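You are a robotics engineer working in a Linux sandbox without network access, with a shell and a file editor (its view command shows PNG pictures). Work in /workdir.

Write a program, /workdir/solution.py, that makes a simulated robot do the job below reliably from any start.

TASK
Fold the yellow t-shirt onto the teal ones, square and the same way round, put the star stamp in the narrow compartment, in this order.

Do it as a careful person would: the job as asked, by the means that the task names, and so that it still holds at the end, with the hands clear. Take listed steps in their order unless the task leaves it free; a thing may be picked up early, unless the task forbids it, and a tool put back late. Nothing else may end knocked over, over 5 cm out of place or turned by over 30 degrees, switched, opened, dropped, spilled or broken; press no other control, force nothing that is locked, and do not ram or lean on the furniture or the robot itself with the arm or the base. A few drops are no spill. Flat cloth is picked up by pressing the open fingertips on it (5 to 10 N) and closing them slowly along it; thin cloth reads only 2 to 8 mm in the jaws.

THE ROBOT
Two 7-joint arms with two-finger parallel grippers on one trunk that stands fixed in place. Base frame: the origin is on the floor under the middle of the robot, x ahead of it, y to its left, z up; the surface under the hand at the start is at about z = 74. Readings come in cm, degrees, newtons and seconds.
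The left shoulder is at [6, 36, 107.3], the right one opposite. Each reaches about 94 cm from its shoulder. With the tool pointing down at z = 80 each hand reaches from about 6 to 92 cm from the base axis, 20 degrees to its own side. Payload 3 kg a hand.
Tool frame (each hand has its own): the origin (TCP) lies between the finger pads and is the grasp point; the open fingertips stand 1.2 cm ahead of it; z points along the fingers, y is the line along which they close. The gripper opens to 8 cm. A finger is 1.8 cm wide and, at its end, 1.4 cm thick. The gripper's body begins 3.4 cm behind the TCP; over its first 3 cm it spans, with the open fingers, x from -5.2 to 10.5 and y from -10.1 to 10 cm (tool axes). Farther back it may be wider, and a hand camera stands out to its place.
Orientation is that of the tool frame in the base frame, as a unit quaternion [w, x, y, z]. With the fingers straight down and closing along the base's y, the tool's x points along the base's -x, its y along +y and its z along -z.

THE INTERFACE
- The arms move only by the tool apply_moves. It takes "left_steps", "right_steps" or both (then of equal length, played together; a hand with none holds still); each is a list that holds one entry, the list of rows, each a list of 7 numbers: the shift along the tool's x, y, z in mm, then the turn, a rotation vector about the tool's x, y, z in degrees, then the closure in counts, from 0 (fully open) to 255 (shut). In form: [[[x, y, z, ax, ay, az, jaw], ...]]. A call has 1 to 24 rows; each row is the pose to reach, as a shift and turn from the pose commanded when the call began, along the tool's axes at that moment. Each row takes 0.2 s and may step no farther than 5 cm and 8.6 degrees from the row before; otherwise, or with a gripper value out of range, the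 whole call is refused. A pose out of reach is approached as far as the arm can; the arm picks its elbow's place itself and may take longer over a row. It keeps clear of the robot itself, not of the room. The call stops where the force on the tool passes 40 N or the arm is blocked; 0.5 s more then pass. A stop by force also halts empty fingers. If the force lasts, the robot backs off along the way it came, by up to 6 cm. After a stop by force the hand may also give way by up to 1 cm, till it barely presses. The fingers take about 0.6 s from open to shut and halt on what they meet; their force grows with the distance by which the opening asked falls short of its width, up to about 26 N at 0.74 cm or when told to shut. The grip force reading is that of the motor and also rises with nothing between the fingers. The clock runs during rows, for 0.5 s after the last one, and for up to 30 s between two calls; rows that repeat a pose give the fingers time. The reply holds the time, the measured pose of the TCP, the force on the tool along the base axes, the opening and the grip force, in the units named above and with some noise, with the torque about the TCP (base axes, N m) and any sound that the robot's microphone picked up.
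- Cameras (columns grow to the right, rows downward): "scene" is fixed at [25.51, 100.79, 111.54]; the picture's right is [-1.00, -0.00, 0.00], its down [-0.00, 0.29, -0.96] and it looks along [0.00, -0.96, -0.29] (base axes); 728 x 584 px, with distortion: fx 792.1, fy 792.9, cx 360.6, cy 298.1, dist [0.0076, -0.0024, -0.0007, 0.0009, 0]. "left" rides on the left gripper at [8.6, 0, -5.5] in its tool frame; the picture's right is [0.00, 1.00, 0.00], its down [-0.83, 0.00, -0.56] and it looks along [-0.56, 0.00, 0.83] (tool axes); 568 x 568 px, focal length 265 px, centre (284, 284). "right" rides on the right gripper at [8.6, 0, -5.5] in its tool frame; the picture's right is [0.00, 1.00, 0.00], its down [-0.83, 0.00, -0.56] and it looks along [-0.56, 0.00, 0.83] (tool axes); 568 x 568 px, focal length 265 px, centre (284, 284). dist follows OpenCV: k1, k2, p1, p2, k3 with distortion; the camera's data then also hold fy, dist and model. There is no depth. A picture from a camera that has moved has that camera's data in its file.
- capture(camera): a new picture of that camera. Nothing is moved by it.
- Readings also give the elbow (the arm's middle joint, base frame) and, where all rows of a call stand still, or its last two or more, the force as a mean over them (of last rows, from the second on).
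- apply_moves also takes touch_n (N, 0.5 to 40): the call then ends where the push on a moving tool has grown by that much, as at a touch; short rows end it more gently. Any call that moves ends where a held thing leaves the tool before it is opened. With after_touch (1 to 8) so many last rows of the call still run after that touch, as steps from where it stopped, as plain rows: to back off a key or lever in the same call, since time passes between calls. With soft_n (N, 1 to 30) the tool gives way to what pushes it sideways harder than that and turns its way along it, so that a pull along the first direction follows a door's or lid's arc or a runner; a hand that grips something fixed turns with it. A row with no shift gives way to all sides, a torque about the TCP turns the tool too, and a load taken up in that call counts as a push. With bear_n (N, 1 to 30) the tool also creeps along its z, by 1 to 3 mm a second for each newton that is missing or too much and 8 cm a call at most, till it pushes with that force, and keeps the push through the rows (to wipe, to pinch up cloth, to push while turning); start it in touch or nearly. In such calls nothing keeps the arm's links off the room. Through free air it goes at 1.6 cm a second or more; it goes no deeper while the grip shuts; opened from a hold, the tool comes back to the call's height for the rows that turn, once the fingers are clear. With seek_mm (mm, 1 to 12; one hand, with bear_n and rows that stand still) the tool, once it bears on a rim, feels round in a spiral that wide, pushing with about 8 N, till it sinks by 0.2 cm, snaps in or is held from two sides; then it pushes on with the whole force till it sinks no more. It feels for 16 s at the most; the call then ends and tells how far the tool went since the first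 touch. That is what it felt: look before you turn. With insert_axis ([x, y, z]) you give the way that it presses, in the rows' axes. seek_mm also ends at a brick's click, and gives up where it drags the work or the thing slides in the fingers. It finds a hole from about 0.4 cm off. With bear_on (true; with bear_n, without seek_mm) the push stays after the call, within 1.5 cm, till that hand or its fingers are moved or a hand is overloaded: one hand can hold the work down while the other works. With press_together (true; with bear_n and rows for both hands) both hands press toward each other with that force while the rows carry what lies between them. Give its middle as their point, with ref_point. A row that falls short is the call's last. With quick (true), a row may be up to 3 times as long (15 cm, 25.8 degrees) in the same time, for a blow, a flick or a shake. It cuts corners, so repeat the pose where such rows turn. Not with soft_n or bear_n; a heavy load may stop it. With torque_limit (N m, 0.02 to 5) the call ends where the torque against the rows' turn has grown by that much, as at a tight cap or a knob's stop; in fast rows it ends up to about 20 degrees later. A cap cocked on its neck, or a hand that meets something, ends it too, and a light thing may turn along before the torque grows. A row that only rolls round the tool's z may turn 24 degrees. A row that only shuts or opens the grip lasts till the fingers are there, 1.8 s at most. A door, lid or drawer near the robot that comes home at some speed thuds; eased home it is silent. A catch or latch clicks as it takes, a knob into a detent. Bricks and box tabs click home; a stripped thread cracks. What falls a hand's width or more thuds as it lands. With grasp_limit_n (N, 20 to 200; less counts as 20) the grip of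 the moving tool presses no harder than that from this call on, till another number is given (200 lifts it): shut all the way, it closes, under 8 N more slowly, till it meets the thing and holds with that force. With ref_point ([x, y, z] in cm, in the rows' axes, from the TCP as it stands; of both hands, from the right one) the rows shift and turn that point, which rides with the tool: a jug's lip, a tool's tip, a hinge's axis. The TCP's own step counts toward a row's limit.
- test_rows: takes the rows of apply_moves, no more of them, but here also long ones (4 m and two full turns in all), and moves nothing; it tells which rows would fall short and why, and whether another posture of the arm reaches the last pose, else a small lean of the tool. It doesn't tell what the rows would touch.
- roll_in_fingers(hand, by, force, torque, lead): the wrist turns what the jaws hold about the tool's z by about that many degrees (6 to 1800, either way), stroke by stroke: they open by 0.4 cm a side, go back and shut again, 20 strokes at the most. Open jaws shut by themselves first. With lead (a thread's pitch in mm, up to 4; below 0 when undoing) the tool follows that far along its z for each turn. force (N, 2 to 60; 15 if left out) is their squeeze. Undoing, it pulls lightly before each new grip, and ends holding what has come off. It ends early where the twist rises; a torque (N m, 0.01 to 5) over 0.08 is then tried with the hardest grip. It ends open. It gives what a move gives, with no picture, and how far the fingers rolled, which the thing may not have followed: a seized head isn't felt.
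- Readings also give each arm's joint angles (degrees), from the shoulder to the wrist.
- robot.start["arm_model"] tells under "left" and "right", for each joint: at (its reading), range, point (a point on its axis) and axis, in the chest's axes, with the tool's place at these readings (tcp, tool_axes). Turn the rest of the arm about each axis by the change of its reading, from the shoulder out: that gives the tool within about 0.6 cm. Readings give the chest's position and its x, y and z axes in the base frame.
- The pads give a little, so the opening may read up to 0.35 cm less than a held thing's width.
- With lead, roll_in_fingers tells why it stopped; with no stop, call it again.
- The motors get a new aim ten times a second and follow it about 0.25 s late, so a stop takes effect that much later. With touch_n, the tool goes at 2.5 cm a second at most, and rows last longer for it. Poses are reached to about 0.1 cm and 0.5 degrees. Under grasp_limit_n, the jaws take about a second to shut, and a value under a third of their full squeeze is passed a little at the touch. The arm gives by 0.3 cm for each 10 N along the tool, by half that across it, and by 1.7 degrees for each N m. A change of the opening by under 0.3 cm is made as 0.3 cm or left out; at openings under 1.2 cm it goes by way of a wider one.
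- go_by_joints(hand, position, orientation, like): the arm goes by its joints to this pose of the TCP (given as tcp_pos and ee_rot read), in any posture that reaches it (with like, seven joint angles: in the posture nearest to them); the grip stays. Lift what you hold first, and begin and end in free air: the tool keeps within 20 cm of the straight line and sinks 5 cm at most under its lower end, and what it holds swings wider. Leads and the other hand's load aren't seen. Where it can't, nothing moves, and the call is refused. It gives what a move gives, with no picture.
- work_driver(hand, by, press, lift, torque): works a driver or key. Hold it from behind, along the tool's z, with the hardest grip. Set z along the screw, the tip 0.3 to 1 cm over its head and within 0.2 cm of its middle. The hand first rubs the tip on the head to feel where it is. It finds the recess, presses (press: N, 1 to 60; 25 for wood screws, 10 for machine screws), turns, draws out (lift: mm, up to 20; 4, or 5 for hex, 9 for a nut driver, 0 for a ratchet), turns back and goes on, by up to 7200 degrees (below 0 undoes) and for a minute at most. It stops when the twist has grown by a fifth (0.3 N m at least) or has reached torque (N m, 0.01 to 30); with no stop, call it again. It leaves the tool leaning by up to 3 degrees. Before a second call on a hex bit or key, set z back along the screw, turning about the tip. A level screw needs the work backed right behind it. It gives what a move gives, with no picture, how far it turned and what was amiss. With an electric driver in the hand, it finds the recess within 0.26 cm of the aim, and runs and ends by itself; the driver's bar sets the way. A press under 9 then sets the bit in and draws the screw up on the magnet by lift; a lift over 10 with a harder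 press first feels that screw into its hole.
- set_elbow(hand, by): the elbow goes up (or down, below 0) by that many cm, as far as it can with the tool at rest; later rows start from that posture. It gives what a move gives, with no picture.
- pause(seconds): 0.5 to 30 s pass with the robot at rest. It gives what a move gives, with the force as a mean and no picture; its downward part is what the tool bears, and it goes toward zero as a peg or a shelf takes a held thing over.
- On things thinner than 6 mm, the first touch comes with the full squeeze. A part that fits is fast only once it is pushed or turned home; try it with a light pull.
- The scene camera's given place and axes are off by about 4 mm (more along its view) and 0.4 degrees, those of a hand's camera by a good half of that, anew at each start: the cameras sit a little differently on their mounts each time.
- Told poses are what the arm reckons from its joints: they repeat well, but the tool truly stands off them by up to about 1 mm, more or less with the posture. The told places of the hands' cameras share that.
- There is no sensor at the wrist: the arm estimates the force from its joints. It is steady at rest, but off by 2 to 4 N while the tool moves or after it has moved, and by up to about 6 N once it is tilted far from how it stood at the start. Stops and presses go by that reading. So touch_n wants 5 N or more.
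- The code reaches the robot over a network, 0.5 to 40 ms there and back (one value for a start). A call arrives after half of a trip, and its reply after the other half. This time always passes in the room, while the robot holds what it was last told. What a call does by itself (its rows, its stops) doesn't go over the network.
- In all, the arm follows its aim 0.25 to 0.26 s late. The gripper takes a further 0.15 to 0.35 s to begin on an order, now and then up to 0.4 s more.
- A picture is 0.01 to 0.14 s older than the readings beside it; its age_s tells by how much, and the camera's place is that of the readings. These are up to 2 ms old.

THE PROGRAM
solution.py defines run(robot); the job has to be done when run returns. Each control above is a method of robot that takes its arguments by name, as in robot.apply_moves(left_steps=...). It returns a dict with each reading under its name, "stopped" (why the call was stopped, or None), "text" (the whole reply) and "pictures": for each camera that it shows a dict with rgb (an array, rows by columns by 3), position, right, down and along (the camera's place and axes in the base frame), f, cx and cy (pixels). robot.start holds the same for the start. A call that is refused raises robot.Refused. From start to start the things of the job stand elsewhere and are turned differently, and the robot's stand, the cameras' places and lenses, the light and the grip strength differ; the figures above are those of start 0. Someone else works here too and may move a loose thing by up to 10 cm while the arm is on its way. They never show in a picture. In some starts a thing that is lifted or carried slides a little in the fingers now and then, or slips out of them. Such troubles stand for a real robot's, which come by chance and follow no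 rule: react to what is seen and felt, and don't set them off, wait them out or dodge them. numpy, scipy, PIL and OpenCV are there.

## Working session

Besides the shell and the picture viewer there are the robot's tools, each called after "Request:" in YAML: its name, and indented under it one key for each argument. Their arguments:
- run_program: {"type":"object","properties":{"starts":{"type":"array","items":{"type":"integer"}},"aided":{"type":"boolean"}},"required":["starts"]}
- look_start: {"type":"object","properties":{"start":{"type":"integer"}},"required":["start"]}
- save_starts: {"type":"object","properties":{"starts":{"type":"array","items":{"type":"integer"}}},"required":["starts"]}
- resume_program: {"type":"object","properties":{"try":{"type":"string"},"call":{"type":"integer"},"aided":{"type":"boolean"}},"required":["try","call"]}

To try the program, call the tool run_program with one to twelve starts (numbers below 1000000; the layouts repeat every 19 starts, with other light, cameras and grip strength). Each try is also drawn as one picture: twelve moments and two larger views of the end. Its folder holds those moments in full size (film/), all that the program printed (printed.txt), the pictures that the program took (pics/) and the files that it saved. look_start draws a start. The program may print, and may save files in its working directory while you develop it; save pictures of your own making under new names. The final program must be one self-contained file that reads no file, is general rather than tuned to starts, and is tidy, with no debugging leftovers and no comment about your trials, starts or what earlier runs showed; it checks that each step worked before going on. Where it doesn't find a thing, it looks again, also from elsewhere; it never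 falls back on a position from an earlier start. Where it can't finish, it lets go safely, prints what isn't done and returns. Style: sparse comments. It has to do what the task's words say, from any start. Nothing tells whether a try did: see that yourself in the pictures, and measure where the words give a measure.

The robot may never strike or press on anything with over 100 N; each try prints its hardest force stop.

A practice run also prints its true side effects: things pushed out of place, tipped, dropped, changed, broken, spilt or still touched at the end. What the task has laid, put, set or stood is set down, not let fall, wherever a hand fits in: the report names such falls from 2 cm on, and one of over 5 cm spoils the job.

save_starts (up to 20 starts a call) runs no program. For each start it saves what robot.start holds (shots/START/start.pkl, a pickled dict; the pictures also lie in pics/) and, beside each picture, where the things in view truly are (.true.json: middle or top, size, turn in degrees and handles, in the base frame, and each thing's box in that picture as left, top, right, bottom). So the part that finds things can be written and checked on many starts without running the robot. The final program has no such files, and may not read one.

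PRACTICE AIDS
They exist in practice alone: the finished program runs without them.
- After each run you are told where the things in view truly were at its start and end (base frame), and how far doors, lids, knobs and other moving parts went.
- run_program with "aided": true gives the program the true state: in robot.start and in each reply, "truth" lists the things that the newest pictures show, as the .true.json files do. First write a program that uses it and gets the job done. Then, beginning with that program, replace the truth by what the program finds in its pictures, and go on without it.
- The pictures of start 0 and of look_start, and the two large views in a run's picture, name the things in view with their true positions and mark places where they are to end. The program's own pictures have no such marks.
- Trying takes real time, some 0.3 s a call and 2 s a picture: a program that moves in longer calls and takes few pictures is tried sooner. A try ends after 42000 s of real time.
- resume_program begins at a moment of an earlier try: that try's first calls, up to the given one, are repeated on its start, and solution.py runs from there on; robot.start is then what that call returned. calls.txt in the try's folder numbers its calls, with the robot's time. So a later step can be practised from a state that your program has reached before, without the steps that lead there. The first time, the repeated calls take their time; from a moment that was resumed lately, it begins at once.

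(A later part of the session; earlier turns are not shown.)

```bash
cd /workdir && cat src/act.py
```

```text
class Bench(Arms):
    """The hands at the table: looking, pinching, hanging and laying cloth."""

    def __init__(self, robot):
        super().__init__(robot)
        self.table = 74.0
        self.near = self.wall = self.pile = None

    def parked(self, h):
        return Pose([60, 46 * SIDE[h], self.table + 22], 0, [0, 0], 8)

    def view_pose(self, target, height, back=0.0):
        """The camera this high over the table, with the target in the middle of the free part of its picture."""
        eye = np.array([np.clip(target[0] - back, 34, 70 - 0.35 * height), max(target[1], (self.wall or -60) + 16)])
        tilt = np.array([math.degrees(math.atan2(target[0] - eye[0], height)) - 18, 0.0])
        return Pose(at(eye, self.table + height) - tool_axes(0, tilt) @ [8.6, 0, -5.5], 0, tilt, 8)

    def raised(self, h, height):
        p = self.pos(h)
        return Pose(at(p, max(p[2], self.table + height)))

    def park(self, h):
        if np.linalg.norm(self.pos(h) - self.parked(h).p) > 2:
            self.go(**{h: [self.raised(h, 14), self.parked(h)]})

    def view(self, h, target, height, back=0.0):
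        """A picture from above, with the other hand out of the way."""
        self.park(OTHER[h])
        self.go(**{h: [self.raised(h, 14), self.view_pose(target, height, back)]})
        self.upright()
        return self.picture(h)

    def look(self, target, height=54, level=0.4):
        """Find the shirt, first at the target and then all over the table."""
        places = [([55, -35], 58), ([55, 20], 58), ([85, -25], 50), ([85, 25], 50)]
        for _ in range(7):
            cloth = Cloth(self.view("right" if target[1] < 4 else "left", target, height), self.table + level)
            if cloth.found and cloth.whole:
                return cloth
            if cloth.found:
                target, height = cloth.centre, min(height + 8, 60)
            elif places:
                target, height = places.pop(0)
        if not cloth.found:
            raise Trouble("the yellow shirt is not in view")
        return cloth

    def find_table(self):
        for target, height, back in (([44, -42], 44, 6), ([38, -45], 36, 0), ([55, -45], 56, 15)):
            near, wall = table_limits(self.view("right", target, height, back), self.table)
            self.near, self.wall = self.near or near, self.wall or wall
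            if self.near and self.wall:
                return True
        raise Trouble("the table's edges are not in view")

    def find_pile(self):
        targets = [[55, 22], [60, 45], [60, 0], [75, 22]]
        for target in targets if self.pile is None else [self.pile.centre] + targets:
            first = self.view("left", np.add(target, [0, 9]), 44, 10)
            teal = teal_mask(first["rgb"], unhidden(first))
            if teal.any():
                middle = on_plane(first, np.argwhere(teal).mean(0)[::-1], self.table + 4)
                pile = find_pile([first, self.view("left", middle, 34)])
                if pile is not None and 0 < pile.top - self.table < 20:
                    self.pile = pile
                    log(self, f"pile {pile.centre.round(2)} {pile.turn:.1f} {pile.size.round(2)} ends {pile.end(-1):.2f} {pile.end(1):.2f} top {pile.top:.2f}", False)  #DBG
                    return True
        raise Trouble("the teal shirts are not in view")

    @property
    def tray(self):
        return Box(self.pile.place([-3, 0]), self.pile.turn, self.pile.size + [11, 4.6])

    @property
    def tray_side(self):
        """y of the tray's corner that is farthest to the right."""
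        return min(self.tray.place(self.tray.size / 2 * [[-1, -1], [1, -1]])[:, 1])

    def level_at(self, xy):
        """How high above the table the shirt may lie at this place."""
        return self.pile.top + 0.8 - self.table if self.tray.outside(xy) < 0.5 else 0.0

    @property
    def lane(self):
        """y of the middle of the free stretch between the tray and the wall."""
        return float(np.clip(self.tray_side - 27, self.wall + 38, -12))

    def clear_of_room(self, pose, floor):
        axes = tool_axes(pose.yaw, pose.tilt)
        body = pose.p + HAND_BOX @ axes.T
        wrist = pose.p - TOOL_LENGTH * axes[:, 2]
        return min(body[:, 1].min(), wrist[1] - 8) > self.wall + 1.5 and body[:, 2].min() > floor + 1.0

    def pinch_poses(self, h, p, across, most):
        """Every pose in which this hand can close along `across` at p, with its fingertips nearly level."""
        poses = []
        for yaw in bearing(across) + np.arange(-450, 451, 180):
            if self.wrist_allows(h, p, yaw):
                out = heading(self.azimuth(h, p)) * (1 if self.stretch(h, p, np.zeros(2)) > ARM_FOLDED else -1)
                ahead, aside = (way * np.sign(way @ out) for way in (heading(yaw), heading(yaw + 90)))
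                leans = sorted(((a, b) for a in range(32) for b in range(0, most + 1, 3)), key=lambda lean: lean[0] + 5 * lean[1])
                tries = (Pose(p, yaw, a * ahead + b * aside) for a, b in leans)
                poses.append(next((q for q in tries if self.reaches(h, p, q.tilt) and self.clear_of_room(q, p[2] - TIP)), None))
        return [q for q in poses if q]

    def pinch_pose(self, h, xy, across, prefer=0.0, slack=0, aside=6):
        if xy[0] < self.near - 1:
            return None
        xy = np.array([max(xy[0], self.near + 1.5), xy[1]])
        for turn in sorted(range(-slack, slack + 1, 15), key=abs):
            poses = self.pinch_poses(h, at(xy, self.table + self.level_at(xy) + TIP), heading(bearing(across) + turn), aside)
            if poses:
                return min(poses, key=lambda q: abs(q.yaw - prefer) + 3 * np.linalg.norm(q.tilt))
        return None

    def pinch(self, poses, cloth=None, width=3.5, above=1.0, still=None):
        """Press the open fingertips on the cloth and shut them; the finger on the side `still` keeps its place."""
        self.go(**{h: [self.raised(h, 10), q._replace(p=q.p + 10 * UP, gap=width)] for h, q in poses.items()})
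        if cloth is not None and cloth.has_moved(self.picture(next(iter(poses)))):
            raise Trouble("the shirt has been moved")
        self.go(**{h: Pose(q.p + above * UP) for h, q in poses.items()})
        for h, q in poses.items():
            self.move(**{h: Pose(at(q.p, self.table + TIP - 1))}, step=0.2, touch_n=6)
            log(self, f"touch {h} z={self.pos(h)[2]:.2f} f={self.state[h + '_force'][2]}", False)  #DBG
        ways = {}
        for h in poses:
            line = self.axes(h)[:2, 1]
            shift = np.zeros(2) if still is None else line * np.sign(line @ still) * width / 2
            ways[h] = [Pose(self.pos(h) + at(k * shift, 0), gap=(1 - k) * width) for k in (0, 0, 0, 0.2, 0.4, 0.6, 0.8, 1)]
        self.move(**ways, hold=2, bear_n=8)
        log(self, "pinched")  #DBG
        self.check_holds(poses, "the pinch caught no cloth")

    def holds(self, h):
        return self.aim_gap[h] == 0 and self.gap(h) > 0.05

    def check_holds(self, hands, trouble="the shirt slipped from the fingers"):
        if not all(self.holds(h) for h in hands):
            raise Trouble(trouble)

    def wipe_off(self, hands, way, width=3.0):
        """Open the fingers and draw them off over the edge that they held, which lays it flat."""
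        path = ((0, 0, 0.8), (0.4, 0, 1.6), (1.2, 0, width), (2.2, 0, width), (3.2, 0.4, width), (3.8, 2, width), (3.8, 9, width))
        self.go(**{h: [Pose(self.pos(h) + at(way * s, z), gap=gap) for s, z, gap in path] for h in hands})

    def put_down(self):
        """Lay what hangs from the hands on the table and let go of it."""
        holder = next((h for h in HANDS[::-1] if self.holds(h) and self.pos(h)[2] > self.table + 14), None)
        for h in HANDS:
            if h != holder:
                self.move(**{h: Pose(gap=max(self.aim_gap[h], 4))}, hold=2)
                self.move(**{h: [self.raised(h, 14), self.parked(h)] if holder else self.raised(h, 14)})
        if holder:
            x, y = max(self.near + 12, 44), max(self.lane, -18) if holder == "left" else self.lane
            self.move(**{holder: [self.raised(holder, 45), Pose([x + 18, y, self.table + 56], -60 * SIDE[holder], [0, 0]),
                                  Pose([x + 16, y, self.table + 30]), Pose([x, y, self.table + 6])]})
            self.move(**{holder: Pose(gap=5)}, hold=2)
            self.move(**{holder: self.raised(holder, 16)})
        self.upright()

    def level_pose(self, target, distance, yaw, tilt, rise=0.0):
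        """The left hand pointing at the target from the side."""
        return Pose(at(target[:2] - distance * heading(yaw), target[2] + rise), yaw, tilt * heading(yaw), 8)

    def take_lowest(self):
        """Let the shirt hang from the right hand and take its lowest tip with the left; gives the length between them."""
        top = np.array([max(self.near + 15, 50), max(self.lane, -22), self.table + 85])
        views = [self.level_pose(top - 46 * UP, 21, yaw, 58) for yaw in (-124, -56)]
        self.go(right=[self.raised("right", 30), Pose(top - 8 * UP, 45, [0, 0])],
                left=[self.raised("left", 30), views[0]._replace(p=views[0].p + [-6, 10, 0], tilt=views[0].tilt / 2)], ease=True)
        self.go(right=Pose(top), left=views[0], hold=4)
        for depth in (1.3, 2.2, 3.0):
            self.check_holds(["right"])
            pics = [self.picture("left")]
            self.go(left=[self.level_pose(top - 46 * UP, 23, -90, 58), views[1]])
            tip = lowest_point(pics + [self.picture("left")], self.pos("right"))
            if tip is None or tip[2] < self.table + 24:
                raise Trouble("the hanging shirt has no tip to take")
            log(self, f"tip {tip.round(1)}")  #DBG
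            below, grip = (self.level_pose(tip, -0.3, -95, 112, rise) for rise in (-6, depth))
            self.go(left=[self.level_pose(tip, 16, -95, 100, -5), below._replace(gap=6.5)])
            self.go(left=[grip._replace(gap=6.5), Pose(), Pose(gap=0)], step=2.5, hold=3)
            log(self, "took")  #DBG
            if self.holds("left"):
                return np.linalg.norm(self.pos("left") - self.pos("right"))
            self.go(left=[Pose(gap=8), below, self.level_pose(tip, 16, -95, 100, -5), views[0]], hold=3)
        raise Trouble("the hanging tip was missed")

    def side_by_side(self, span, x, height, yaws):
        return {h: Pose([x, self.lane + SIDE[h] * span / 2, self.table + height], yaws[h], [0, 0]) for h in HANDS}

    def lay(self, span, drop, yaws):
        """Lay the shirt that hangs from both hands on the table, drawing it toward the robot."""
        end = max(self.near + 5.5, 38)
        reach = self.shoulder["left"][0] + math.sqrt(90.5 ** 2 - (self.lane + span / 2 - self.shoulder["left"][1]) ** 2)
        far = min(end + drop + 6, reach)
        self.go(**self.side_by_side(span, far, drop + 4, yaws), ease=True, hold=2)
        log(self, "hangs")  #DBG
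        self.check_holds(HANDS)
        path = [self.side_by_side(span, x, z, yaws) for x, z in ((far - 1, drop - 1), (far - 8, drop - 8), (end + 7, 7.5), (end + 2.5, 3.5), (end, 2.0))]
        self.go(**{h: [q[h] for q in path] for h in HANDS}, step=3.5)
        log(self, "laid")  #DBG
        self.wipe_off(HANDS, heading(180))
```

```bash
cd /workdir && cat src/fold.py
```

```text
class Spoilt(Trouble):
    """The shirt does not lie as it should and has to be spread out anew."""


class Folder(Bench):
    """Spreads the shirt out face down, folds it and lays it on the pile."""

    def __init__(self, robot):
        super().__init__(robot)
        self.spot = np.array([62.0, -42.0])
        self.missed = []
        self.lie = None

    def open_corner(self, lie, point):
        """The corner of the outline that is this point of the pattern and nothing else."""
        xy = lie.place(point)
        others = lie.place([q for q in KEY_POINTS if np.any(q != point)])
        seen = min(lie.cloth.corners, key=lambda c: np.linalg.norm(c.p - xy))
        alone = np.linalg.norm(others - xy, axis=1).min() > 8 and min(lie.layers(xy[None]))[0] < 2.0
        return seen if alone and np.linalg.norm(seen.p - xy) < 8.0 else None

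    def pair_grips(self, lie, point):
        """Pinches for both hands at this point of the pattern and at its twin."""
        pair = [self.open_corner(lie, point * [1, side]) for side in (1, -1)]
        if not all(pair):
            return None
        pair.sort(key=lambda c: -c.p[1])
        line = pair[0].p - pair[1].p
        poses = {h: self.pinch_pose(h, c.p + 1.7 * c.inward, left_of(line), bearing(line) - 90 - 90 * SIDE[h], slack=45)
                 for h, c in zip(HANDS, pair)}
        return poses if all(poses.values()) and abs(wrap(bearing(line) - 90)) < 65 else None

    def lay_by_pair(self, lie, poses, span, drop):
        line = (poses["left"].p - poses["right"].p)[:2]
        inward = left_of(line) * np.sign(left_of(line) @ (lie.cloth.centre - poses["left"].p[:2]))
        show(self, "pair", lie.cloth, [q.p for q in poses.values()], lie)  #DBG
        self.pinch(poses, lie.cloth, still=inward)
        yaws = {h: poses[h].yaw - (bearing(line) - 90) for h in HANDS}
        up = self.side_by_side(span - 1, max(self.near + 20, 58), drop + 5, yaws)
        self.go(**{h: [self.raised(h, 10), up[h]] for h in HANDS})
        self.lay(span, drop, yaws)

    def lay_by_diagonal(self, cloth, wish):
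        """Lift the shirt by a corner, at best the one near `wish`, take the far end too and lay it out."""
        options = []
        for corner in cloth.corners:
            pose = self.pinch_pose("right", corner.p + 1.3 * corner.inward, left_of(corner.inward), slack=45)
            if pose:
                options.append((corner.angle / 4 + np.linalg.norm(corner.p - wish) + 40 * sum(
                    np.linalg.norm(corner.p - spot) < 2 for spot in self.missed), corner.p, pose))
        if not options:
            return self.fetch(cloth)
        _, spot, pose = min(options, key=lambda o: o[0])
        self.missed.append(spot)
        show(self, "heap", cloth, [pose.p])  #DBG
        self.pinch({"right": pose}, width=3.8, above=3.0)
        span = min(self.take_lowest() + 0.5, 2 * (self.lane - self.wall) - 22)
        yaws = {"left": -90, "right": 90}
        up = self.side_by_side(span - 4, max(self.near + 20, 58), 44, yaws)
        self.go(right=[Pose((self.pos("right") + up["right"].p) / 2), up["right"]],
                left=[Pose((self.pos("left") + up["left"].p) / 2, tilt=self.pose("left").tilt / 2), up["left"]])
        self.lay(span, 32, yaws)
        self.missed = []

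    def fetch(self, cloth):
        """Pinch the shirt wherever a hand can and bring it to the free stretch."""
        inner = from_map(np.argwhere(cloth.depth > 1.5)[::40, ::-1])
        for xy in sorted(inner, key=lambda q: np.linalg.norm(q - [self.near + 15, self.lane])):
            for h in HANDS[::-1]:
                pose = self.pinch_pose(h, xy, heading(90), slack=90)
                if pose:
                    self.pinch({h: pose}, width=5.0, above=6.0)
                    self.go(**{h: self.raised(h, 45)})
                    return self.put_down()
        raise Trouble("the shirt is out of reach")

    def study(self, height=54):
        cloth = self.look(self.spot, height)
        self.spot = cloth.centre
        lie = fit_lie(cloth)
        if lie: log(self, f"fit err={lie.error:.2f} v={lie.values.round(1).tolist()} area={cloth.area:.0f} over={lie.turned_over:.1f}")  #DBG
        return cloth, lie if lie is not None and lie.error < 1.2 else None

    def spread(self):
        """One move toward the shirt lying flat and face down, hem to the robot; True once it does."""
        cloth, lie = self.study()
        self.spot = np.array([max(self.near, 34) + 22, self.lane])
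        if lie is None:
            if cloth.area < 600:
                cloth = self.look(cloth.centre, 32, 0.6)
            self.lay_by_diagonal(cloth, cloth.centre + 14 * heading(115))
            return False
        sleeves = sorted(lie.place([SLEEVE, SLEEVE * [1, -1]]), key=lambda p: -p[1])
        if lie.is_flat and abs(wrap(lie.values[2])) < 15 and lie.origin[0] > self.near + 0.5:
            if not any(stars(cloth.rgb, cloth.mask)):
                self.lie = lie
                return True
            self.lay_by_diagonal(cloth, sleeves[0])
            return False
        for point, drop in ((HEM, NECK[0]), (SLEEVE, SLEEVE[0] + 1)):
            poses = self.pair_grips(lie, point)
            if poses:
                self.lay_by_pair(lie, poses, 2 * point[1] - 2.2, drop)
                return False
        self.lay_by_diagonal(cloth, sleeves[1])
        return False

    def arc(self, h, start, end, shares, low, lean=0.0):
        """Poses on the arch from start to end that rolls a flap over, as far as the hand can follow it."""
        first, way = self.pose(h), []
        reach, across = np.linalg.norm(end - start) / 2, unit(end - start)
        for k in shares:
            z = self.table + 2 + k * (low - 2) + 0.75 * reach * math.sin(k * math.pi)
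            q = Pose(at(start + across * reach * (1 - math.cos(k * math.pi)), z), first.yaw, (1 - k) * first.tilt - k * lean * across)
            fits = self.clear_of_room(q._replace(tilt=self.lean_to_reach(h, q.p, q.tilt)), self.table + 0.3)
            way.append(q if fits or not way else way[-1])
        return way

    def fold_side(self, lie, side, crease, along):
        """Fold the left side (1) or the right side (-1) of the shirt, with its sleeve, onto its back."""
        out = side * left_of(along)
        far = "left" if side > 0 else "right"
        edge = lie.cloth.edge
        hem = min(lie.cloth.corners, key=lambda c: np.linalg.norm(c.p - lie.place(HEM * [1, side]))).p
        sleeve = edge[np.argmax(edge @ (out + 0.3 * along))]
        poses = {far: self.pinch_pose(far, sleeve - 1.2 * out - 0.4 * along, out, slack=30),
                 OTHER[far]: self.pinch_pose(OTHER[far], hem - 0.6 * out + 1.0 * along, out, slack=30)}
        show(self, "side", lie.cloth, [q.p for q in poses.values() if q], lie)  #DBG
        if not all(poses.values()):
            raise Spoilt("the side of the shirt is out of reach")
        self.pinch(poses, lie.cloth, still=-out)
        draw = out * (np.clip(min(self.tray_side - 4.5, 8) - hem[1], 0.5, 14) if side > 0 else 0.5)
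        self.go(**{h: [Pose(self.pos(h) + 0.7 * UP), Pose(self.pos(h) + at(draw, 3.5 if h == far else 0.8))] for h in HANDS}, step=3.0)
        self.check_holds(HANDS)
        ways = {}
        for h in HANDS:
            start = self.pos(h)[:2]
            end = start - out * (2 * (start - crease - draw) @ out - BEND)
            ways[h] = self.arc(h, start, end, np.linspace(0.1, 1, 10), 2.3, 18 if side < 0 and h != far else 0)
        self.go(**ways, hold=1)
        log(self, "over")  #DBG
        self.wipe_off(HANDS, -out)
        self.spot = lie.cloth.centre + draw - 4 * out

    def fold_left(self):
        lie, self.lie = self.lie or self.study()[1], None
        if lie is None or not lie.is_flat or abs(wrap(lie.values[2])) > 20:
            raise Spoilt("the shirt does not lie flat")
        self.fold_side(lie, 1, lie.origin + lie.axes[1] * (self.pile.size[1] / 2 - 0.1), lie.axes[0])
        return True

    def fold_right(self):
        cloth, lie = self.study(50)
        half = self.pile.size[1] / 2
        off = [] if lie is None else [lie.crease_at(along) - half - BEND / 2 for along in (0, NECK[0])]
        log(self, f"left crease off {np.round(off, 1)}", False)  #DBG
        if not off or max(np.abs(off)) > 3.5:
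            show(self, "bad", cloth, lie=lie)  #DBG
            raise Spoilt("the left side is not folded well")
        self.fold_side(lie, -1, lie.origin + [NECK[0], 0.1 - half + 0.6 * off[1]] @ lie.axes, -left_of(lie.normal))
        return True

    def folded(self, cloth, way, length):
        """The shirt's outline, if it is a rectangle of this length and of the pile's width."""
        self.spot = cloth.centre
        box = Outline(cloth.edge, way)
        show(self, "box", cloth, box=box)  #DBG
        log(self, f"box {box.centre.round(1)} {box.turn:.1f} {box.size.round(1)} ends {box.end(-1):.1f} {box.end(1):.1f} bulge {box.bulge:.1f} dent {box.dent:.1f}")  #DBG
        if abs(box.length - length) > 2.8 or abs(box.size[1] - self.pile.size[1] - 1.0) > 2.6 or box.bulge > 2.2:
            raise Spoilt("the shirt is not folded square")
        return box

    def packet(self, floor=0.0):
        """The folded shirt and its outline, which points to the collar."""
        cloth = self.look(self.spot, 38 + floor, floor + 1.2)
        red, blue = stars(cloth.rgb, cloth.mask)
        if len(red) < 2 or not blue:
            show(self, "bad", cloth)  #DBG
            raise Spoilt("the front of the shirt is not on top")
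        return cloth, self.folded(cloth, from_map(blue[0][0]) - from_map((red[0][0] + red[1][0]) / 2), self.pile.length)

    def shoulder_grips(self, box, bite, dip, slack=45, aside=6):
        """Pinches at both corners of the collar's end, the outer finger dipping lower; None if they are out of reach."""
        poses = {}
        for h in HANDS:
            across = SIDE[h] * (box.size[1] / 2 - 1.8)
            pose = self.pinch_pose(h, box.place([box.end_at(1, across) - bite, across]), box.axes[0],
                                   box.turn - 90 * SIDE[h], slack, aside)
            if pose is None:
                return None
            tilt = pose.tilt - dip * heading(pose.yaw + 90 * SIDE[h])
            poses[h] = pose._replace(tilt=tilt) if self.reaches(h, pose.p, tilt) else pose
            log(self, f"{h} {poses[h].p.round(1)} yaw {poses[h].yaw:.0f} tilt {poses[h].tilt.round()}", False)  #DBG
        return poses

    def draw_near(self, cloth, strip):
        """Draw the hem to the right and toward the robot, which swings the collar toward the left hand."""
        pose = self.pinch_pose("left", strip.place([strip.end_at(-1, 0) + 0.9, 0]), strip.axes[0], strip.turn - 90, slack=30)
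        if pose is None:
            raise Spoilt("the hem is out of reach")
        self.pinch({"left": pose}, cloth, still=strip.axes[0])
        goal = [max(self.near + 3.5, 35.5), pose.p[1] - 7, self.table + 2]
        self.go(left=[Pose(self.pos("left") + 0.6 * UP), Pose(goal, pose.yaw + 13)], step=2.0)
        self.wipe_off(["left"], -heading(strip.turn + 13))

    def fold_half(self):
        """Take the strip by its shoulders and lay them on its hem, which brings its front up."""
        cloth = self.look(self.spot, 45, 0.5)
        strip = self.folded(cloth, heading(0), NECK[0])
        along, hem, neck = strip.axes[0], strip.end(-1), strip.end(1)
        poses = self.shoulder_grips(strip, 1.0, 2, 30, 3)
        if poses is None and strip.turn < 17:
            self.draw_near(cloth, strip)
            return False
        poses = poses or self.shoulder_grips(strip, 1.0, 2, 45, 9)
        if poses is None:
            raise Spoilt("the shoulders are out of reach")
        self.pinch(poses, cloth, width=4.0, still=-along)
        held = {h: strip.local(self.pos(h)[:2]) for h in HANDS}
        for shares in (np.linspace(0.1, 0.5, 5), np.linspace(0.6, 1, 5)):
            self.check_holds(HANDS)
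            self.go(**{h: [q._replace(tilt=[0, 0]) for q in self.arc(h, strip.place(own), strip.place([hem - 0.7 + neck - own[0], own[1]]), shares, 3.0)]
                       for h, own in held.items()}, step=3.5)
            log(self, "arc")  #DBG
        self.wipe_off(HANDS, -along)
        self.spot = strip.place([hem + self.pile.length / 2, 0])
        return True

    def turn_round(self):
        """Draw the packet round by its fold till the collar points away from the robot; True once it does."""
        cloth, packet = self.packet()
        if abs(packet.turn) < 20:
            return True
        out, radius = -packet.axes[0], 16.0
        swing = -((packet.turn + 140) % 360 - 140) + 2
        pose = self.pinch_pose("right", packet.place([packet.end(-1) + 0.9, 0]), heading(packet.turn + 15), -75 - swing, slack=15)
        if pose is None:
            raise Spoilt("the fold is out of reach")
        self.pinch({"right": pose}, cloth, above=2.0, still=-out)
        pivot, z = self.pos("right")[:2] - radius * out, self.pos("right")[2] + 0.7
        short = max(0.0, max(self.near + 23, 56) - pivot[0])
        pivots = np.linspace(pivot + out * short * max(out[0], 0), pivot + [short, 0], 13)
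        self.go(right=[Pose(at(middle + radius * heading(bearing(out) + a), z), pose.yaw + a)
                       for middle, a in zip(pivots, np.linspace(0, swing, 13))], step=3.0)
        log(self, "spun")  #DBG
        self.wipe_off(["right"], heading(180))
        self.spot = pivots[-1] - [8, 0]
        return False

    def follow_pile(self):
        """Whether the hands' cameras show the pile where it was; if not, its place is set right."""
        for h in HANDS:
            marks = star_places(self.picture(h), self.pile.top)
            if marks is not None:
                turn = wrap(bearing(marks[1] - marks[2]) - bearing(self.pile.marks[1] - self.pile.marks[2]))
                shift = marks.mean(0) - self.pile.place(self.pile.marks.mean(0))
                log(self, f"pile seen by {h}: shift {shift.round(2)} turn {turn - self.pile.turn:.1f}", False)  #DBG
                if np.linalg.norm(shift) < 1.5:
                    return True
                turn = turn if abs(wrap(turn - self.pile.turn)) > 6 else self.pile.turn
                self.pile.put(marks.mean(0) - self.pile.marks.mean(0) @ [heading(turn), heading(turn + 90)], turn)
                return False
        log(self, "pile not seen", False)  #DBG
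        return True

    def lies_square(self, cloth):
        """Whether the shirt's edges keep to those of the pile, with no teal showing beside it."""
        own, pile = self.pile.local(cloth.edge), self.pile
        off = np.r_[own[:, 0].min() - pile.end(-1), own[:, 0].max() - pile.end(1), np.abs([own[:, 1].min(), own[:, 1].max()]) - pile.size[1] / 2 - 0.7]
        teal = ((chroma(cloth.rgb)[0] < -0.25) & (cloth.known > 0) & (cloth.depth < -2.3) & (cloth.depth > -6)).sum() * CELL ** 2
        log(self, f"on pile: off {off.round(1)} teal {teal:.1f}"); snap(self, "scene")  #DBG
        return np.abs(off).max() < 2.3 and teal < 5

    def pat(self):
        """Press the fold of the shirt on the pile flat."""
        self.park("right")
        for across in (-5.0, 5.0):
            above = at(self.pile.place([self.pile.end(-1) + 2.6, across]), self.pile.top + 8)
            self.go(left=[self.raised("left", above[2] + 2 - self.table), Pose(above, self.pile.turn, [0, 0], 4)])
            self.move(left=Pose(at(above, self.pile.top + 2)), step=0.4, touch_n=8)
            self.go(left=Pose(above))

    def stack(self):
        """Lift the packet by its shoulders and hem and lay it on the pile, fold first; True once it lies square there."""
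        floor = self.level_at(self.spot)
        if not floor:
            self.find_pile()
        cloth, packet = self.packet(floor)
        if floor and self.lies_square(cloth):
            return True
        poses = self.shoulder_grips(packet, 1.2, 7)
        if abs(packet.turn) > 40 or poses is None:
            raise Spoilt("the folded shirt lies out of reach")
        self.pinch(poses, cloth, width=4.2, above=2.3, still=-packet.axes[0])
        held = {h: packet.local(self.pos(h)[:2]) for h in HANDS}
        yaws = {h: self.pose(h).yaw - packet.turn for h in HANDS}
        grip = np.mean([own[0] for own in held.values()])
        hang = grip - packet.end(-1)

        def carry(box, way, **kw):
            self.go(**{h: [Pose(at(box.place([along, held[h][1]]), z), yaws[h] + box.turn, [0, 0]) for along, z in way] for h in HANDS}, **kw)
            log(self, "carry")  #DBG
            self.check_holds(HANDS)

        carry(packet, [(grip - back * hang, self.table + floor + 2 + up * hang)
                       for back, up in ((0, 0.1), (0.1, 0.4), (0.4, 0.85), (0.5, 1.15), (0.5, 1.5))], step=3.5, hold=2)
        pile = self.pile
        foot = (pile.end(1) + pile.end(-1) - packet.length) / 2 + 1.1
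        for _ in range(3):
            carry(pile, [(foot - 2.5, pile.top + hang + 7)], ease=True, hold=3)
            if self.follow_pile():
                break
        self.spot = pile.centre
        carry(pile, [(foot + ahead * hang, pile.top + 2.8 + up * hang)
                     for ahead, up in ((-0.13, 0.88), (0.15, 0.86), (0.45, 0.66), (0.8, 0.28), (0.92, 0.08), (0.97, 0.02))], step=2.5, hold=1)
        self.wipe_off(HANDS, pile.axes[0])
        self.pat()
        return False
```

```bash
cd /workdir && cat src/stamp_see.py src/stamp.py src/job.py src/dbg.py src/tail.py tmp/full.py; cat tmp/ld.py tmp/vs.py tmp/sum.py tmp/lg.sh; nproc; free -g
```

```text
STAR_HEIGHT, BLOCK_HALF, KNOB_HEIGHT, KNOB_WIDTH = 1.4, 1.9, 5.1, 2.5
COMPARTMENT, RIM_HEIGHT, FLOOR_HEIGHT = np.array([7.0, 22.4]), 1.6, 0.5


def stars_on_wood(pic, z):
    """Where the picture shows small blue stars on bare wood, with their places on the level z; the plainest first."""
    rg, gb = chroma(pic["rgb"], 0.6)
    cool, yellow = -(rg + gb), yellowness(pic["rgb"])
    count, labels, stats, _ = cv2.connectedComponentsWithStats(((cool > 0.1) & (gb < -0.05)).astype(np.uint8))
    found = []
    for i in range(1, count):
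        left, top, width, height, area = stats[i]
        if not 8 <= area <= 4000:
            continue
        window = np.s_[max(top - 8, 0):top + height + 8, max(left - 8, 0):left + width + 8]
        blob = (labels[window] == i).astype(np.uint8)
        near = cv2.dilate(blob, disc(2)) > 0
        ring = (cv2.dilate(blob, disc(4)) > 0) & ~near
        around, inside = np.median(cool[window][ring]), np.percentile(cool[window][blob > 0], 75)
        weight = np.clip(cool[window] - (2 * around + inside) / 3, 0, (inside - around) / 2) * near
        if np.percentile(cool[window][ring], 80) > 0.02 or inside - around < 0.4 or np.median(yellow[window][ring]) > 0.25:
            continue
        uv = np.array(ndimage.center_of_mass(weight)[::-1]) + [window[1].start, window[0].start]
        place = on_plane(pic, uv, z)
        size = max(width, height) * ((place - pic["position"]) @ pic["along"]) / pic["f"]
        if 0.6 < size < 3.2:
            found.append(((inside - around) * math.sqrt(area), uv, place))
    return [(uv, place) for _, uv, place in sorted(found, key=lambda star: -star[0])]


def fit_stamp(pics, guess, floor):
    """The middle and the turn of the block whose faces carry the stars seen near `guess`, or None."""
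    seen = [(pic, uv) for pic in pics for uv, place in stars_on_wood(pic, floor + STAR_HEIGHT) if np.linalg.norm(place[:2] - guess) < 5]

    def misfit(v):
        normals = np.array([heading(v[2] + 90 * k) for k in range(4)])
        gaps = [2 * (v[3] - STAR_HEIGHT)]
        for pic, uv in seen:
            faces = v[:2] + BLOCK_HALF * normals[normals @ (pic["position"][:2] - v[:2]) > 0]
            gaps += list(min(faces - on_plane(pic, uv, floor + v[3])[:2], key=np.linalg.norm))
        return np.array(gaps)

    places = np.array([on_plane(pic, uv, floor + STAR_HEIGHT)[:2] for pic, uv in seen]).reshape(-1, 2)
    if len({id(pic) for pic, _ in seen}) < 2 or np.ptp(places, axis=0).max() < BLOCK_HALF * 0.8:
        return None
    start = places.mean(0) + 1.3 * unit(sum(unit(places.mean(0) - pic["position"][:2]) for pic in pics))
    fit = min((optimize.least_squares(misfit, [*start, turn, STAR_HEIGHT], x_scale=[1, 1, 20, 1]) for turn in (0, 22, 45, 67)), key=lambda f: f.cost)
    open("log.txt", "a").write(f"   stamp fit {fit.x.round(2)} n={len(seen)} worst={np.abs(fit.fun).max():.2f}\n")  #DBG
    return (fit.x[:2], fit.x[2]) if np.abs(fit.fun).max() < 0.6 else None


def find_compartment(pic, centre, turn, z):
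    """The box of thin wooden walls that lies within a few centimetres of the guess, or None."""
    rg, gb = chroma(pic["rgb"], 1.2)
    free = unhidden(pic)
    bare = (free > yellow_mask(pic["rgb"], free)) & (rg > 0)
    wood = (bare & (rg + gb > 0.55 * np.median(np.r_[(rg + gb)[bare], 0.0]))).astype(float)
    light = np.log(pic["rgb"].mean(-1) + 6)
    spans = [np.arange(-size / 2 - 4.5, size / 2 + 4.55, 0.1) for size in COMPARTMENT]
    own = np.stack(np.meshgrid(*spans, indexing="ij"), -1)
    fits = []
    for angle in turn + np.arange(-10.0, 10.1):
        axes = np.array([heading(angle), heading(angle + 90)])
        uv = project(pic, np.dstack([centre + own @ axes, np.full(own.shape[:2], z)]))
        usable = ndimage.minimum_filter(sample(wood, uv), 9) > 0.5
        offset, strength, plain = np.zeros(2), np.zeros(2), np.zeros(2)
        for k in (0, 1):
            part = usable & (np.abs(own[..., 1 - k]) < COMPARTMENT[1 - k] / 2 - 1.5)
            bend = ndimage.gaussian_filter(sample(light, uv), 1.2, order=(2 - 2 * k, 2 * k))
            lines = ndimage.gaussian_filter1d(np.abs((bend * part).mean(1 - k)), 2.5) + 1e-4
            apart = round(10 * COMPARTMENT[k])
            pairs = np.sqrt(lines[:-apart] * lines[apart:])[10:-10]
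            offset[k], strength[k], plain[k] = spans[k][10 + np.argmax(pairs)] + COMPARTMENT[k] / 2, pairs.max(), np.median(pairs)
        fits.append((strength[0], min(strength / plain), centre + offset @ axes, angle))
    _, contrast, middle, angle = max(fits, key=lambda fit: fit[0])
    open("log.txt", "a").write(f"   compartment {middle.round(2)} {angle:.1f} contrast {contrast:.1f}\n")  #DBG
    return Box(middle, angle, COMPARTMENT) if contrast > 3 else None


class Stamper(Folder):
    """Puts the stamp in the narrow compartment with the left hand."""

    def __init__(self, robot):
        super().__init__(robot)
        self.stamp = None

    def find_compartment(self):
        guess = self.pile.place([self.pile.end(-1) - 1.4 - COMPARTMENT[0] / 2, 0]), self.pile.turn
        for height in (26, 34):
            pic = self.view("left", guess[0], height)
            shirts = Cloth(pic, self.pile.top + 2)
            guesses = [guess]
            if shirts.found and height > 30:
                seen = Outline(shirts.edge, self.pile.axes[0])
                guesses.append((seen.place([seen.end(-1) - 1.4 - COMPARTMENT[0] / 2, 0]), seen.turn))
            for centre, turn in guesses:
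                box = find_compartment(pic, centre, turn, self.table + RIM_HEIGHT)
                if box:
                    return box
        raise Trouble("the narrow compartment is not in view")

    def glance(self, target, yaw, height=14):
        """A picture of a spot on the table, slantwise from close by."""
        self.park("right")
        pose = Pose(at(target - 0.75 * height * heading(yaw), self.table + height), yaw, [0, 0], 8)
        self.go(left=[self.raised("left", 14), pose])
        return self.picture("left")

    def stamp_hints(self):
        """Places where the stamp may be."""
        if self.stamp is not None:
            yield self.stamp
        views = [lambda: self.picture("scene")] + [
            lambda spot=spot, yaw=yaw: self.glance(np.array(spot), yaw, 20)
            for spot, yaw in (([42, 42], -90), ([45, 45], -170), ([68, 45], -90), ([45, 15], -90), ([65, 10], -90), ([45, -15], -90))]
        for view in views:
            for _, place in stars_on_wood(view(), self.table + STAR_HEIGHT)[:3]:
                if self.near - 3 < place[0] < 85 and -30 < place[1] < 65:
                    yield place[:2]

    def find_stamp(self, compartment):
        """The stamp's middle, its turn and the level that it stands on."""
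        for hint in self.stamp_hints():
            inside = compartment.outside(hint) < 0
            floor = self.table + FLOOR_HEIGHT * inside
            pics = [self.glance(hint, yaw) for yaw in (compartment.turn - np.array([60, 120]) if inside else (-85, -165))]
            fit = fit_stamp(pics, hint, floor)
            if fit:
                self.stamp = fit[0]
                return *fit, floor
        raise Trouble("the stamp is not in view")

    def stamp_poses(self, centre, turn, floor, compartment):
        """The grip on the knob and the pose that sets the block square in the compartment, leaning alike."""
        swing = wrap(4 * (compartment.turn - turn)) / 4
        options = []
        for aside in (0, -3, -6):
            spot = at(compartment.place([0, aside]), self.table + FLOOR_HEIGHT + KNOB_HEIGHT)
            for lean in range(-24, 25, 2):
                grip = Pose(at(centre, floor + KNOB_HEIGHT), compartment.turn - swing, lean * heading(compartment.turn - swing), 8)
                goal = Pose(spot, compartment.turn, lean * heading(compartment.turn), 0)
                if all(self.reaches("left", q.p + rise * UP, q.tilt) for q in (grip, goal) for rise in (0, 3)):
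                    options.append((abs(lean) + abs(aside) / 10, grip, goal))
        if not options:
            raise Trouble("the stamp is out of reach")
        return min(options, key=lambda o: o[0])[1:]

    def set_down(self, pose):
        """Lower the stamp till it bears; gives how much higher than expected that is."""
        self.move(left=Pose(pose.p - 0.8 * UP), step=0.2, touch_n=5)
        log(self, f"set down {self.pos('left')[2] - pose.p[2]:.2f} f={self.state['left_force']}")  #DBG
        return self.pos("left")[2] - pose.p[2]

    def release(self):
        self.go(left=[Pose(gap=3.2), Pose(gap=4.5), Pose(gap=6)], hold=2)
        self.go(left=Pose(self.pos("left") + 9 * UP))

    def stands_in(self, compartment):
        """Whether the stamp's star shows inside the compartment, from its left end."""
        pic = self.glance(self.stamp, compartment.turn - 90)
        places = [compartment.local(place[:2]) for _, place in stars_on_wood(pic, self.table + FLOOR_HEIGHT + STAR_HEIGHT)]
        log(self, f"stars in compartment {np.round(places, 1).tolist()}")  #DBG
        return any(abs(along) < COMPARTMENT[0] / 2 - 1.5 and abs(aside) < COMPARTMENT[1] / 2 - 1 for along, aside in places)

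    def place_stamp(self):
        """One try at the stamp; True once it is seen standing in the compartment."""
        compartment = self.find_compartment()
        if self.stamp is not None and compartment.outside(self.stamp) < 0 and self.stands_in(compartment):
            return True
        centre, turn, floor = self.find_stamp(compartment)
        log_stamp(self, centre, turn, compartment)  #DBG
        grip, goal = self.stamp_poses(centre, turn, floor, compartment)
        self.go(left=[self.raised("left", 14), grip._replace(p=grip.p + 8 * UP)])
        self.go(left=Pose(grip.p + 3.5 * UP))
        stars_now = stars_on_wood(self.picture("left"), floor + STAR_HEIGHT)
        log(self, f"hover {[(p[:2] - centre).round(2) for _, p in stars_now]} want {(-BLOCK_HALF * heading(grip.yaw)).round(2)}")  #DBG
        if not any(np.linalg.norm(place[:2] - centre + BLOCK_HALF * heading(grip.yaw)) < 0.9 for _, place in stars_now):
            raise Trouble("the stamp has been moved")
        self.go(left=grip, touch_n=8)
        self.go(left=[Pose(gap=5), Pose(gap=3.5), Pose(gap=0)], hold=3)
        log(self, "gripped")  #DBG
        if not self.holds_stamp():
            self.release()
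            raise Trouble("the stamp's knob was missed")
        rise = (RIM_HEIGHT + 1.3) * UP
        over = goal._replace(p=goal.p + rise - FLOOR_HEIGHT * UP)
        self.go(left=[Pose(grip.p + rise), over], step=2.0, hold=1)
        self.stamp = goal.p[:2]
        log(self, "carried"); snap(self, "left")  #DBG
        if not self.holds_stamp():
            self.release()
            raise Trouble("the stamp slipped from the fingers")
        if self.set_down(goal) > RIM_HEIGHT - FLOOR_HEIGHT - 0.4:
            self.go(left=[Pose(over.p + UP), grip._replace(p=grip.p + rise + UP, gap=0)], step=2.0)
            self.set_down(grip)
            self.stamp = centre
        self.release()
        return False

    def holds_stamp(self):
        return self.aim_gap["left"] == 0 and abs(self.gap("left") - KNOB_WIDTH) < 1.0


class Job(Stamper):
    """Runs the steps in order; each looks first at what the one before has left."""

    def work(self, steps, tries):
        """Go through the steps, each till it says that it is done; gives the last trouble if they run out of tries."""
        i, trouble = 0, "too many tries"
        for _ in range(tries):
            try:
                log(self, "== " + steps[i].__name__, False)  #DBG
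                i += bool(steps[i]())
            except (Trouble, self.robot.Refused) as error:
                log(self, f"TROUBLE {type(error).__name__} {str(error)[:200]}")  #DBG
                trouble = str(error)
                i = 0 if isinstance(error, Spoilt) else i
                self.put_down()
                if time.time() - T0 > LIMIT: break  #DBG
            if i == len(steps):
                return None
            if time.time() - T0 > LIMIT: break  #DBG
        return trouble

    def run(self):
        trouble = self.work([self.find_pile, self.find_table], 5)
        log(self, f"limits {self.near} {self.wall} tray {self.tray_side:.1f} lane {self.lane:.1f}", False)  #DBG
        trouble = trouble or self.work([self.spread, self.fold_left, self.fold_right, self.fold_half, self.turn_round, self.stack], 45)
        if trouble:
            print("Not done: the shirt is not on the pile and the stamp is not put away:", trouble)
        else:
            trouble = self.work([self.place_stamp], 7)
            if trouble:
                print("Not done: the stamp is not in the narrow compartment:", trouble)
        for h in HANDS:
            self.move(**{h: [self.raised(h, 14), self.parked(h)]})
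        log(self, "end")  #DBG


def run(robot):
    Job(robot).run()


import time, json, pickle
T0=time.time()
LOG=[]
def tee(g):
    for t in g.state.get('truth',[]):
        if 'yellow' in t['name']: return t
def log(g,tag,full=True):
    t=tee(g)
    s=f"[{tag}] t={g.state['time_s']} c={getattr(g,'ncall',0)} r={time.time()-T0:.0f}"
    if full:
        s+=f" L={g.pos('left').round(1).tolist()} {g.gap('left')} R={g.pos('right').round(1).tolist()} {g.gap('right')}"+f" j={np.round(g.state['left_joint angles']).astype(int)[[0,1,2,6]].tolist()}{np.round(g.state['right_joint angles']).astype(int)[[0,1,2,6]].tolist()}"
        if t: s+=f"\n     own={t['own_corners']} neck={t['neck']} open={t['lies_open']} top={t['top_z']}"
    open('log.txt','a').write(s.replace(', ',',')+'\n')
_note=Arms.note
def note2(self,reply):
    self.ncall=getattr(self,'ncall',0)+1
    return _note(self,reply)
Arms.note=note2
NSHOW=[0]
def show(g,tag,cloth,pts=(),lie=None,box=None):
    lines=[lie.place(outline_of(PATTERN.polygon))] if lie else []
    if box: lines.append(box.place(box.size/2*np.array([[1,1],[1,-1],[-1,-1],[-1,1]])))
    im=cloth.rgb[:,:,::-1].copy(); im[cloth.known==0]//=2
    if cloth.found: cv2.polylines(im,[to_map(cloth.edge).round().astype(np.int32)],True,(255,0,0),1)
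    for l in lines: cv2.polylines(im,[to_map(l).round().astype(np.int32)],True,(0,160,0),1)
    for p in pts: cv2.circle(im,tuple(to_map(p[:2]).round().astype(int).tolist()),4,(0,0,255),1)
    t=tee(g)
    if t:
        for k,p in enumerate(t['own_corners']+[t['neck']]): cv2.putText(im,'01BAn'[k],tuple(to_map(p[:2]).round().astype(int).tolist()),0,0.4,(255,0,255),1)
    NSHOW[0]+=1
    c=to_map(cloth.centre if cloth.found else [55,-30]).astype(int)
    im=cv2.getRectSubPix(im,(360,360),(float(c[0]),float(c[1])))
    cv2.imwrite(f'v{NSHOW[0]:02d}_{tag}.png',im)
    pickle.dump((cloth.pic,t),open(f'v{NSHOW[0]:02d}_{tag}.pkl','wb'))
STARTS=[[47.78, 8.33], [66.24, 21.4], [40.93, 3.42], [62.84, 13.18], [56.32, 20.18], [62.12, 16.07], [47.88, 7.9], [56.12, 10.8], [59.52, 10.36], [54.21, 27.6], [58.55, 21.29], [40.78, 5.26], [49.71, 17.29], [53.48, 10.39], [56.11, 20.16], [52.8, 9.03], [61.87, 18.37], [64.1, 13.28], [58.08, 23.79]]

def which(robot):
    return int(np.argmin(np.linalg.norm(np.array(STARTS)-robot.start['left_tcp_pos'][:2],axis=1)))

def snap(g,*cams):
    for c in cams: g.robot.capture(camera=c); g.ncall+=1
def resume(robot,k):
    S=pickle.load(open(f'/workdir/shots/{k}/start.pkl','rb'))
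    robot.start.update({key:v for key,v in S.items() if key not in robot.start})
    g=Job(robot)
    g.aim_gap={h:(0 if g.gap(h)<1.5 else g.gap(h)) for h in HANDS}
    return g

def log_wrong(a): open('log.txt','a').write(f'   (hover mismatch {a:.1f})\n')
def pile_of(g,k,run='011'):
    import glob
    fs=sorted(glob.glob(f'/workdir/runs/{run}_start{k}/pics/*left.png'))[1:3]
    pics=[{**{a:np.array(v) if isinstance(v,list) else v for a,v in json.load(open(f[:-4]+'.json')).items()},'rgb':cv2.imread(f)[:,:,::-1].copy()} for f in fs]
    g.pile=find_pile(pics)
def thing(g,name):
    for t in g.state.get('truth',[]):
        if name in t['name']: return t
def log_stamp(g,centre,turn,comp):
    s=thing(g,'stamp'); c=thing(g,'narrow')
    if s: log(g,f"stamp err {(centre-s['centre'][:2]).round(2)} {wrap(4*(turn-s['yaw']))/4:.1f} tilt {s['tilt']} z {s['centre'][2]}",False)
    if c: log(g,f"comp err {(comp.centre-c['top'][:2]).round(2)} {wrap(comp.turn-90-c['yaw']):.1f} local {comp.local(centre).round(2)}",False)


_run=run
def run(robot):
    import traceback
    try: _run(robot)
    except Exception as e:
        open('log.txt','a').write(traceback.format_exc()); print('CRASH',repr(e)[:100])
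LIMIT=3600
import sys,json,pickle,glob,os
sys.path.insert(0,'/workdir/tmp')
from tile import tile
exec(''.join(open(f'/workdir/src/{n}.py').read() for n in os.environ.get('MODS','base see').split()))
def load(png):
    p=json.load(open(png[:-4]+'.json'))
    p={k:np.array(v) if isinstance(v,list) else v for k,v in p.items()}
    p['rgb']=cv2.imread(png)[:,:,::-1].copy()
    return p
def start(s): return pickle.load(open(f'/workdir/shots/{s}/start.pkl','rb'))
def truth(s,name):
    for f in glob.glob(f'/workdir/shots/{s}/pics/*.true.json'):
        for t in json.load(open(f))['things']:
            if name in t['name']: return t
import sys,glob,cv2,numpy as np; sys.path.insert(0,'/workdir/tmp')
from tile import tile
# vs.py H COLS spec...   spec = RUN_START[:a-b]
H,C=int(sys.argv[1]),int(sys.argv[2]); ims=[]
for spec in sys.argv[3:]:
    name,_,rng=spec.partition(':'); run,st=name.split('_')
    fs=sorted(glob.glob(f'/workdir/runs/{run}_start{st}/v*.png'))
    if rng:
        keep=[]
        for part in rng.split(','):
            a,_,b=part.partition('-'); keep+=list(range(int(a),int(b or a)+1))
        fs=[f for f in fs if int(f.split('/')[-1][1:3]) in keep]
    for f in fs:
        im=cv2.resize(cv2.imread(f)[20:340,20:340],(H,H),interpolation=cv2.INTER_AREA); cv2.putText(im,st+' '+f.split('/')[-1][1:-4],(2,12),0,0.4,(0,0,200),1); ims.append(im)
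tile(ims,'/workdir/tmp/t.png',H,C)
import sys,glob,re
for d in sorted(glob.glob(f'/workdir/runs/{sys.argv[1]}*')):
    out=[]; last=''
    for l in open(d+'/log.txt'):
        m=re.match(r'\[(.*)\] t=([\d.]+) c=(\d+) r=(\d+)',l)
        if not m:
            if 'Error' in l: out.append(l.strip())
            continue
        s=m[1]; last=f't={m[2]} r={m[4]}'
        if s.startswith('=='):
            n={'spread':'S','fold_left':'L','fold_right':'R','fold_half':'H','turn_round':'T','stack':'K','place_stamp':'P'}.get(s[3:])
            if n: out.append(' '+n+(f'@{m[3]}' if n in 'LH' else ''))
        elif s.startswith('fit'): out.append(re.sub(r'fit err=(\S+) .* area=(\d+).*',r'(\1,\2)',s))
        elif s.startswith('TROUBLE'): out.append('!['+s[8:70].replace('the ','').replace('Trouble ','')+']')
        elif s.startswith('left crease'): out.append(s[16:])
        elif s.startswith('box'): out.append(re.sub(r'box \[.*?\] (\S+) \[ ?\S+ +(\S+) ?\] ends (\S+) (\S+) bulge (\S+).*',lambda m:f'<{float(m[4])-float(m[3]):.1f}x{m[2]} b{m[5]} {float(m[1]):.0f}d>',s))
        elif s.startswith('on pile'): out.append('{'+s[13:]+'}')
        elif s.startswith('STOP') or s.startswith('SHORT'): out.append('#'+s[:40]+'#')
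    print(d.split('/')[-1][4:],last,re.sub(' +',' ',''.join(out)))
#!/bin/bash
# lg.sh RUN [pattern] : compact logs
for d in /workdir/runs/$1*; do echo "== $(basename $d)"; grep -v "own=" $d/log.txt | grep -E "${2:-.}" | sed -E 's/ j=\[.*//; s/ r=[0-9]+//; s/array//g; s/ +/ /g' | cut -c1-${3:-170}; done
2
               total        used        free      shared  buff/cache   available
Mem:               3           0           3           0           0           3
Swap:              0           0           0
```

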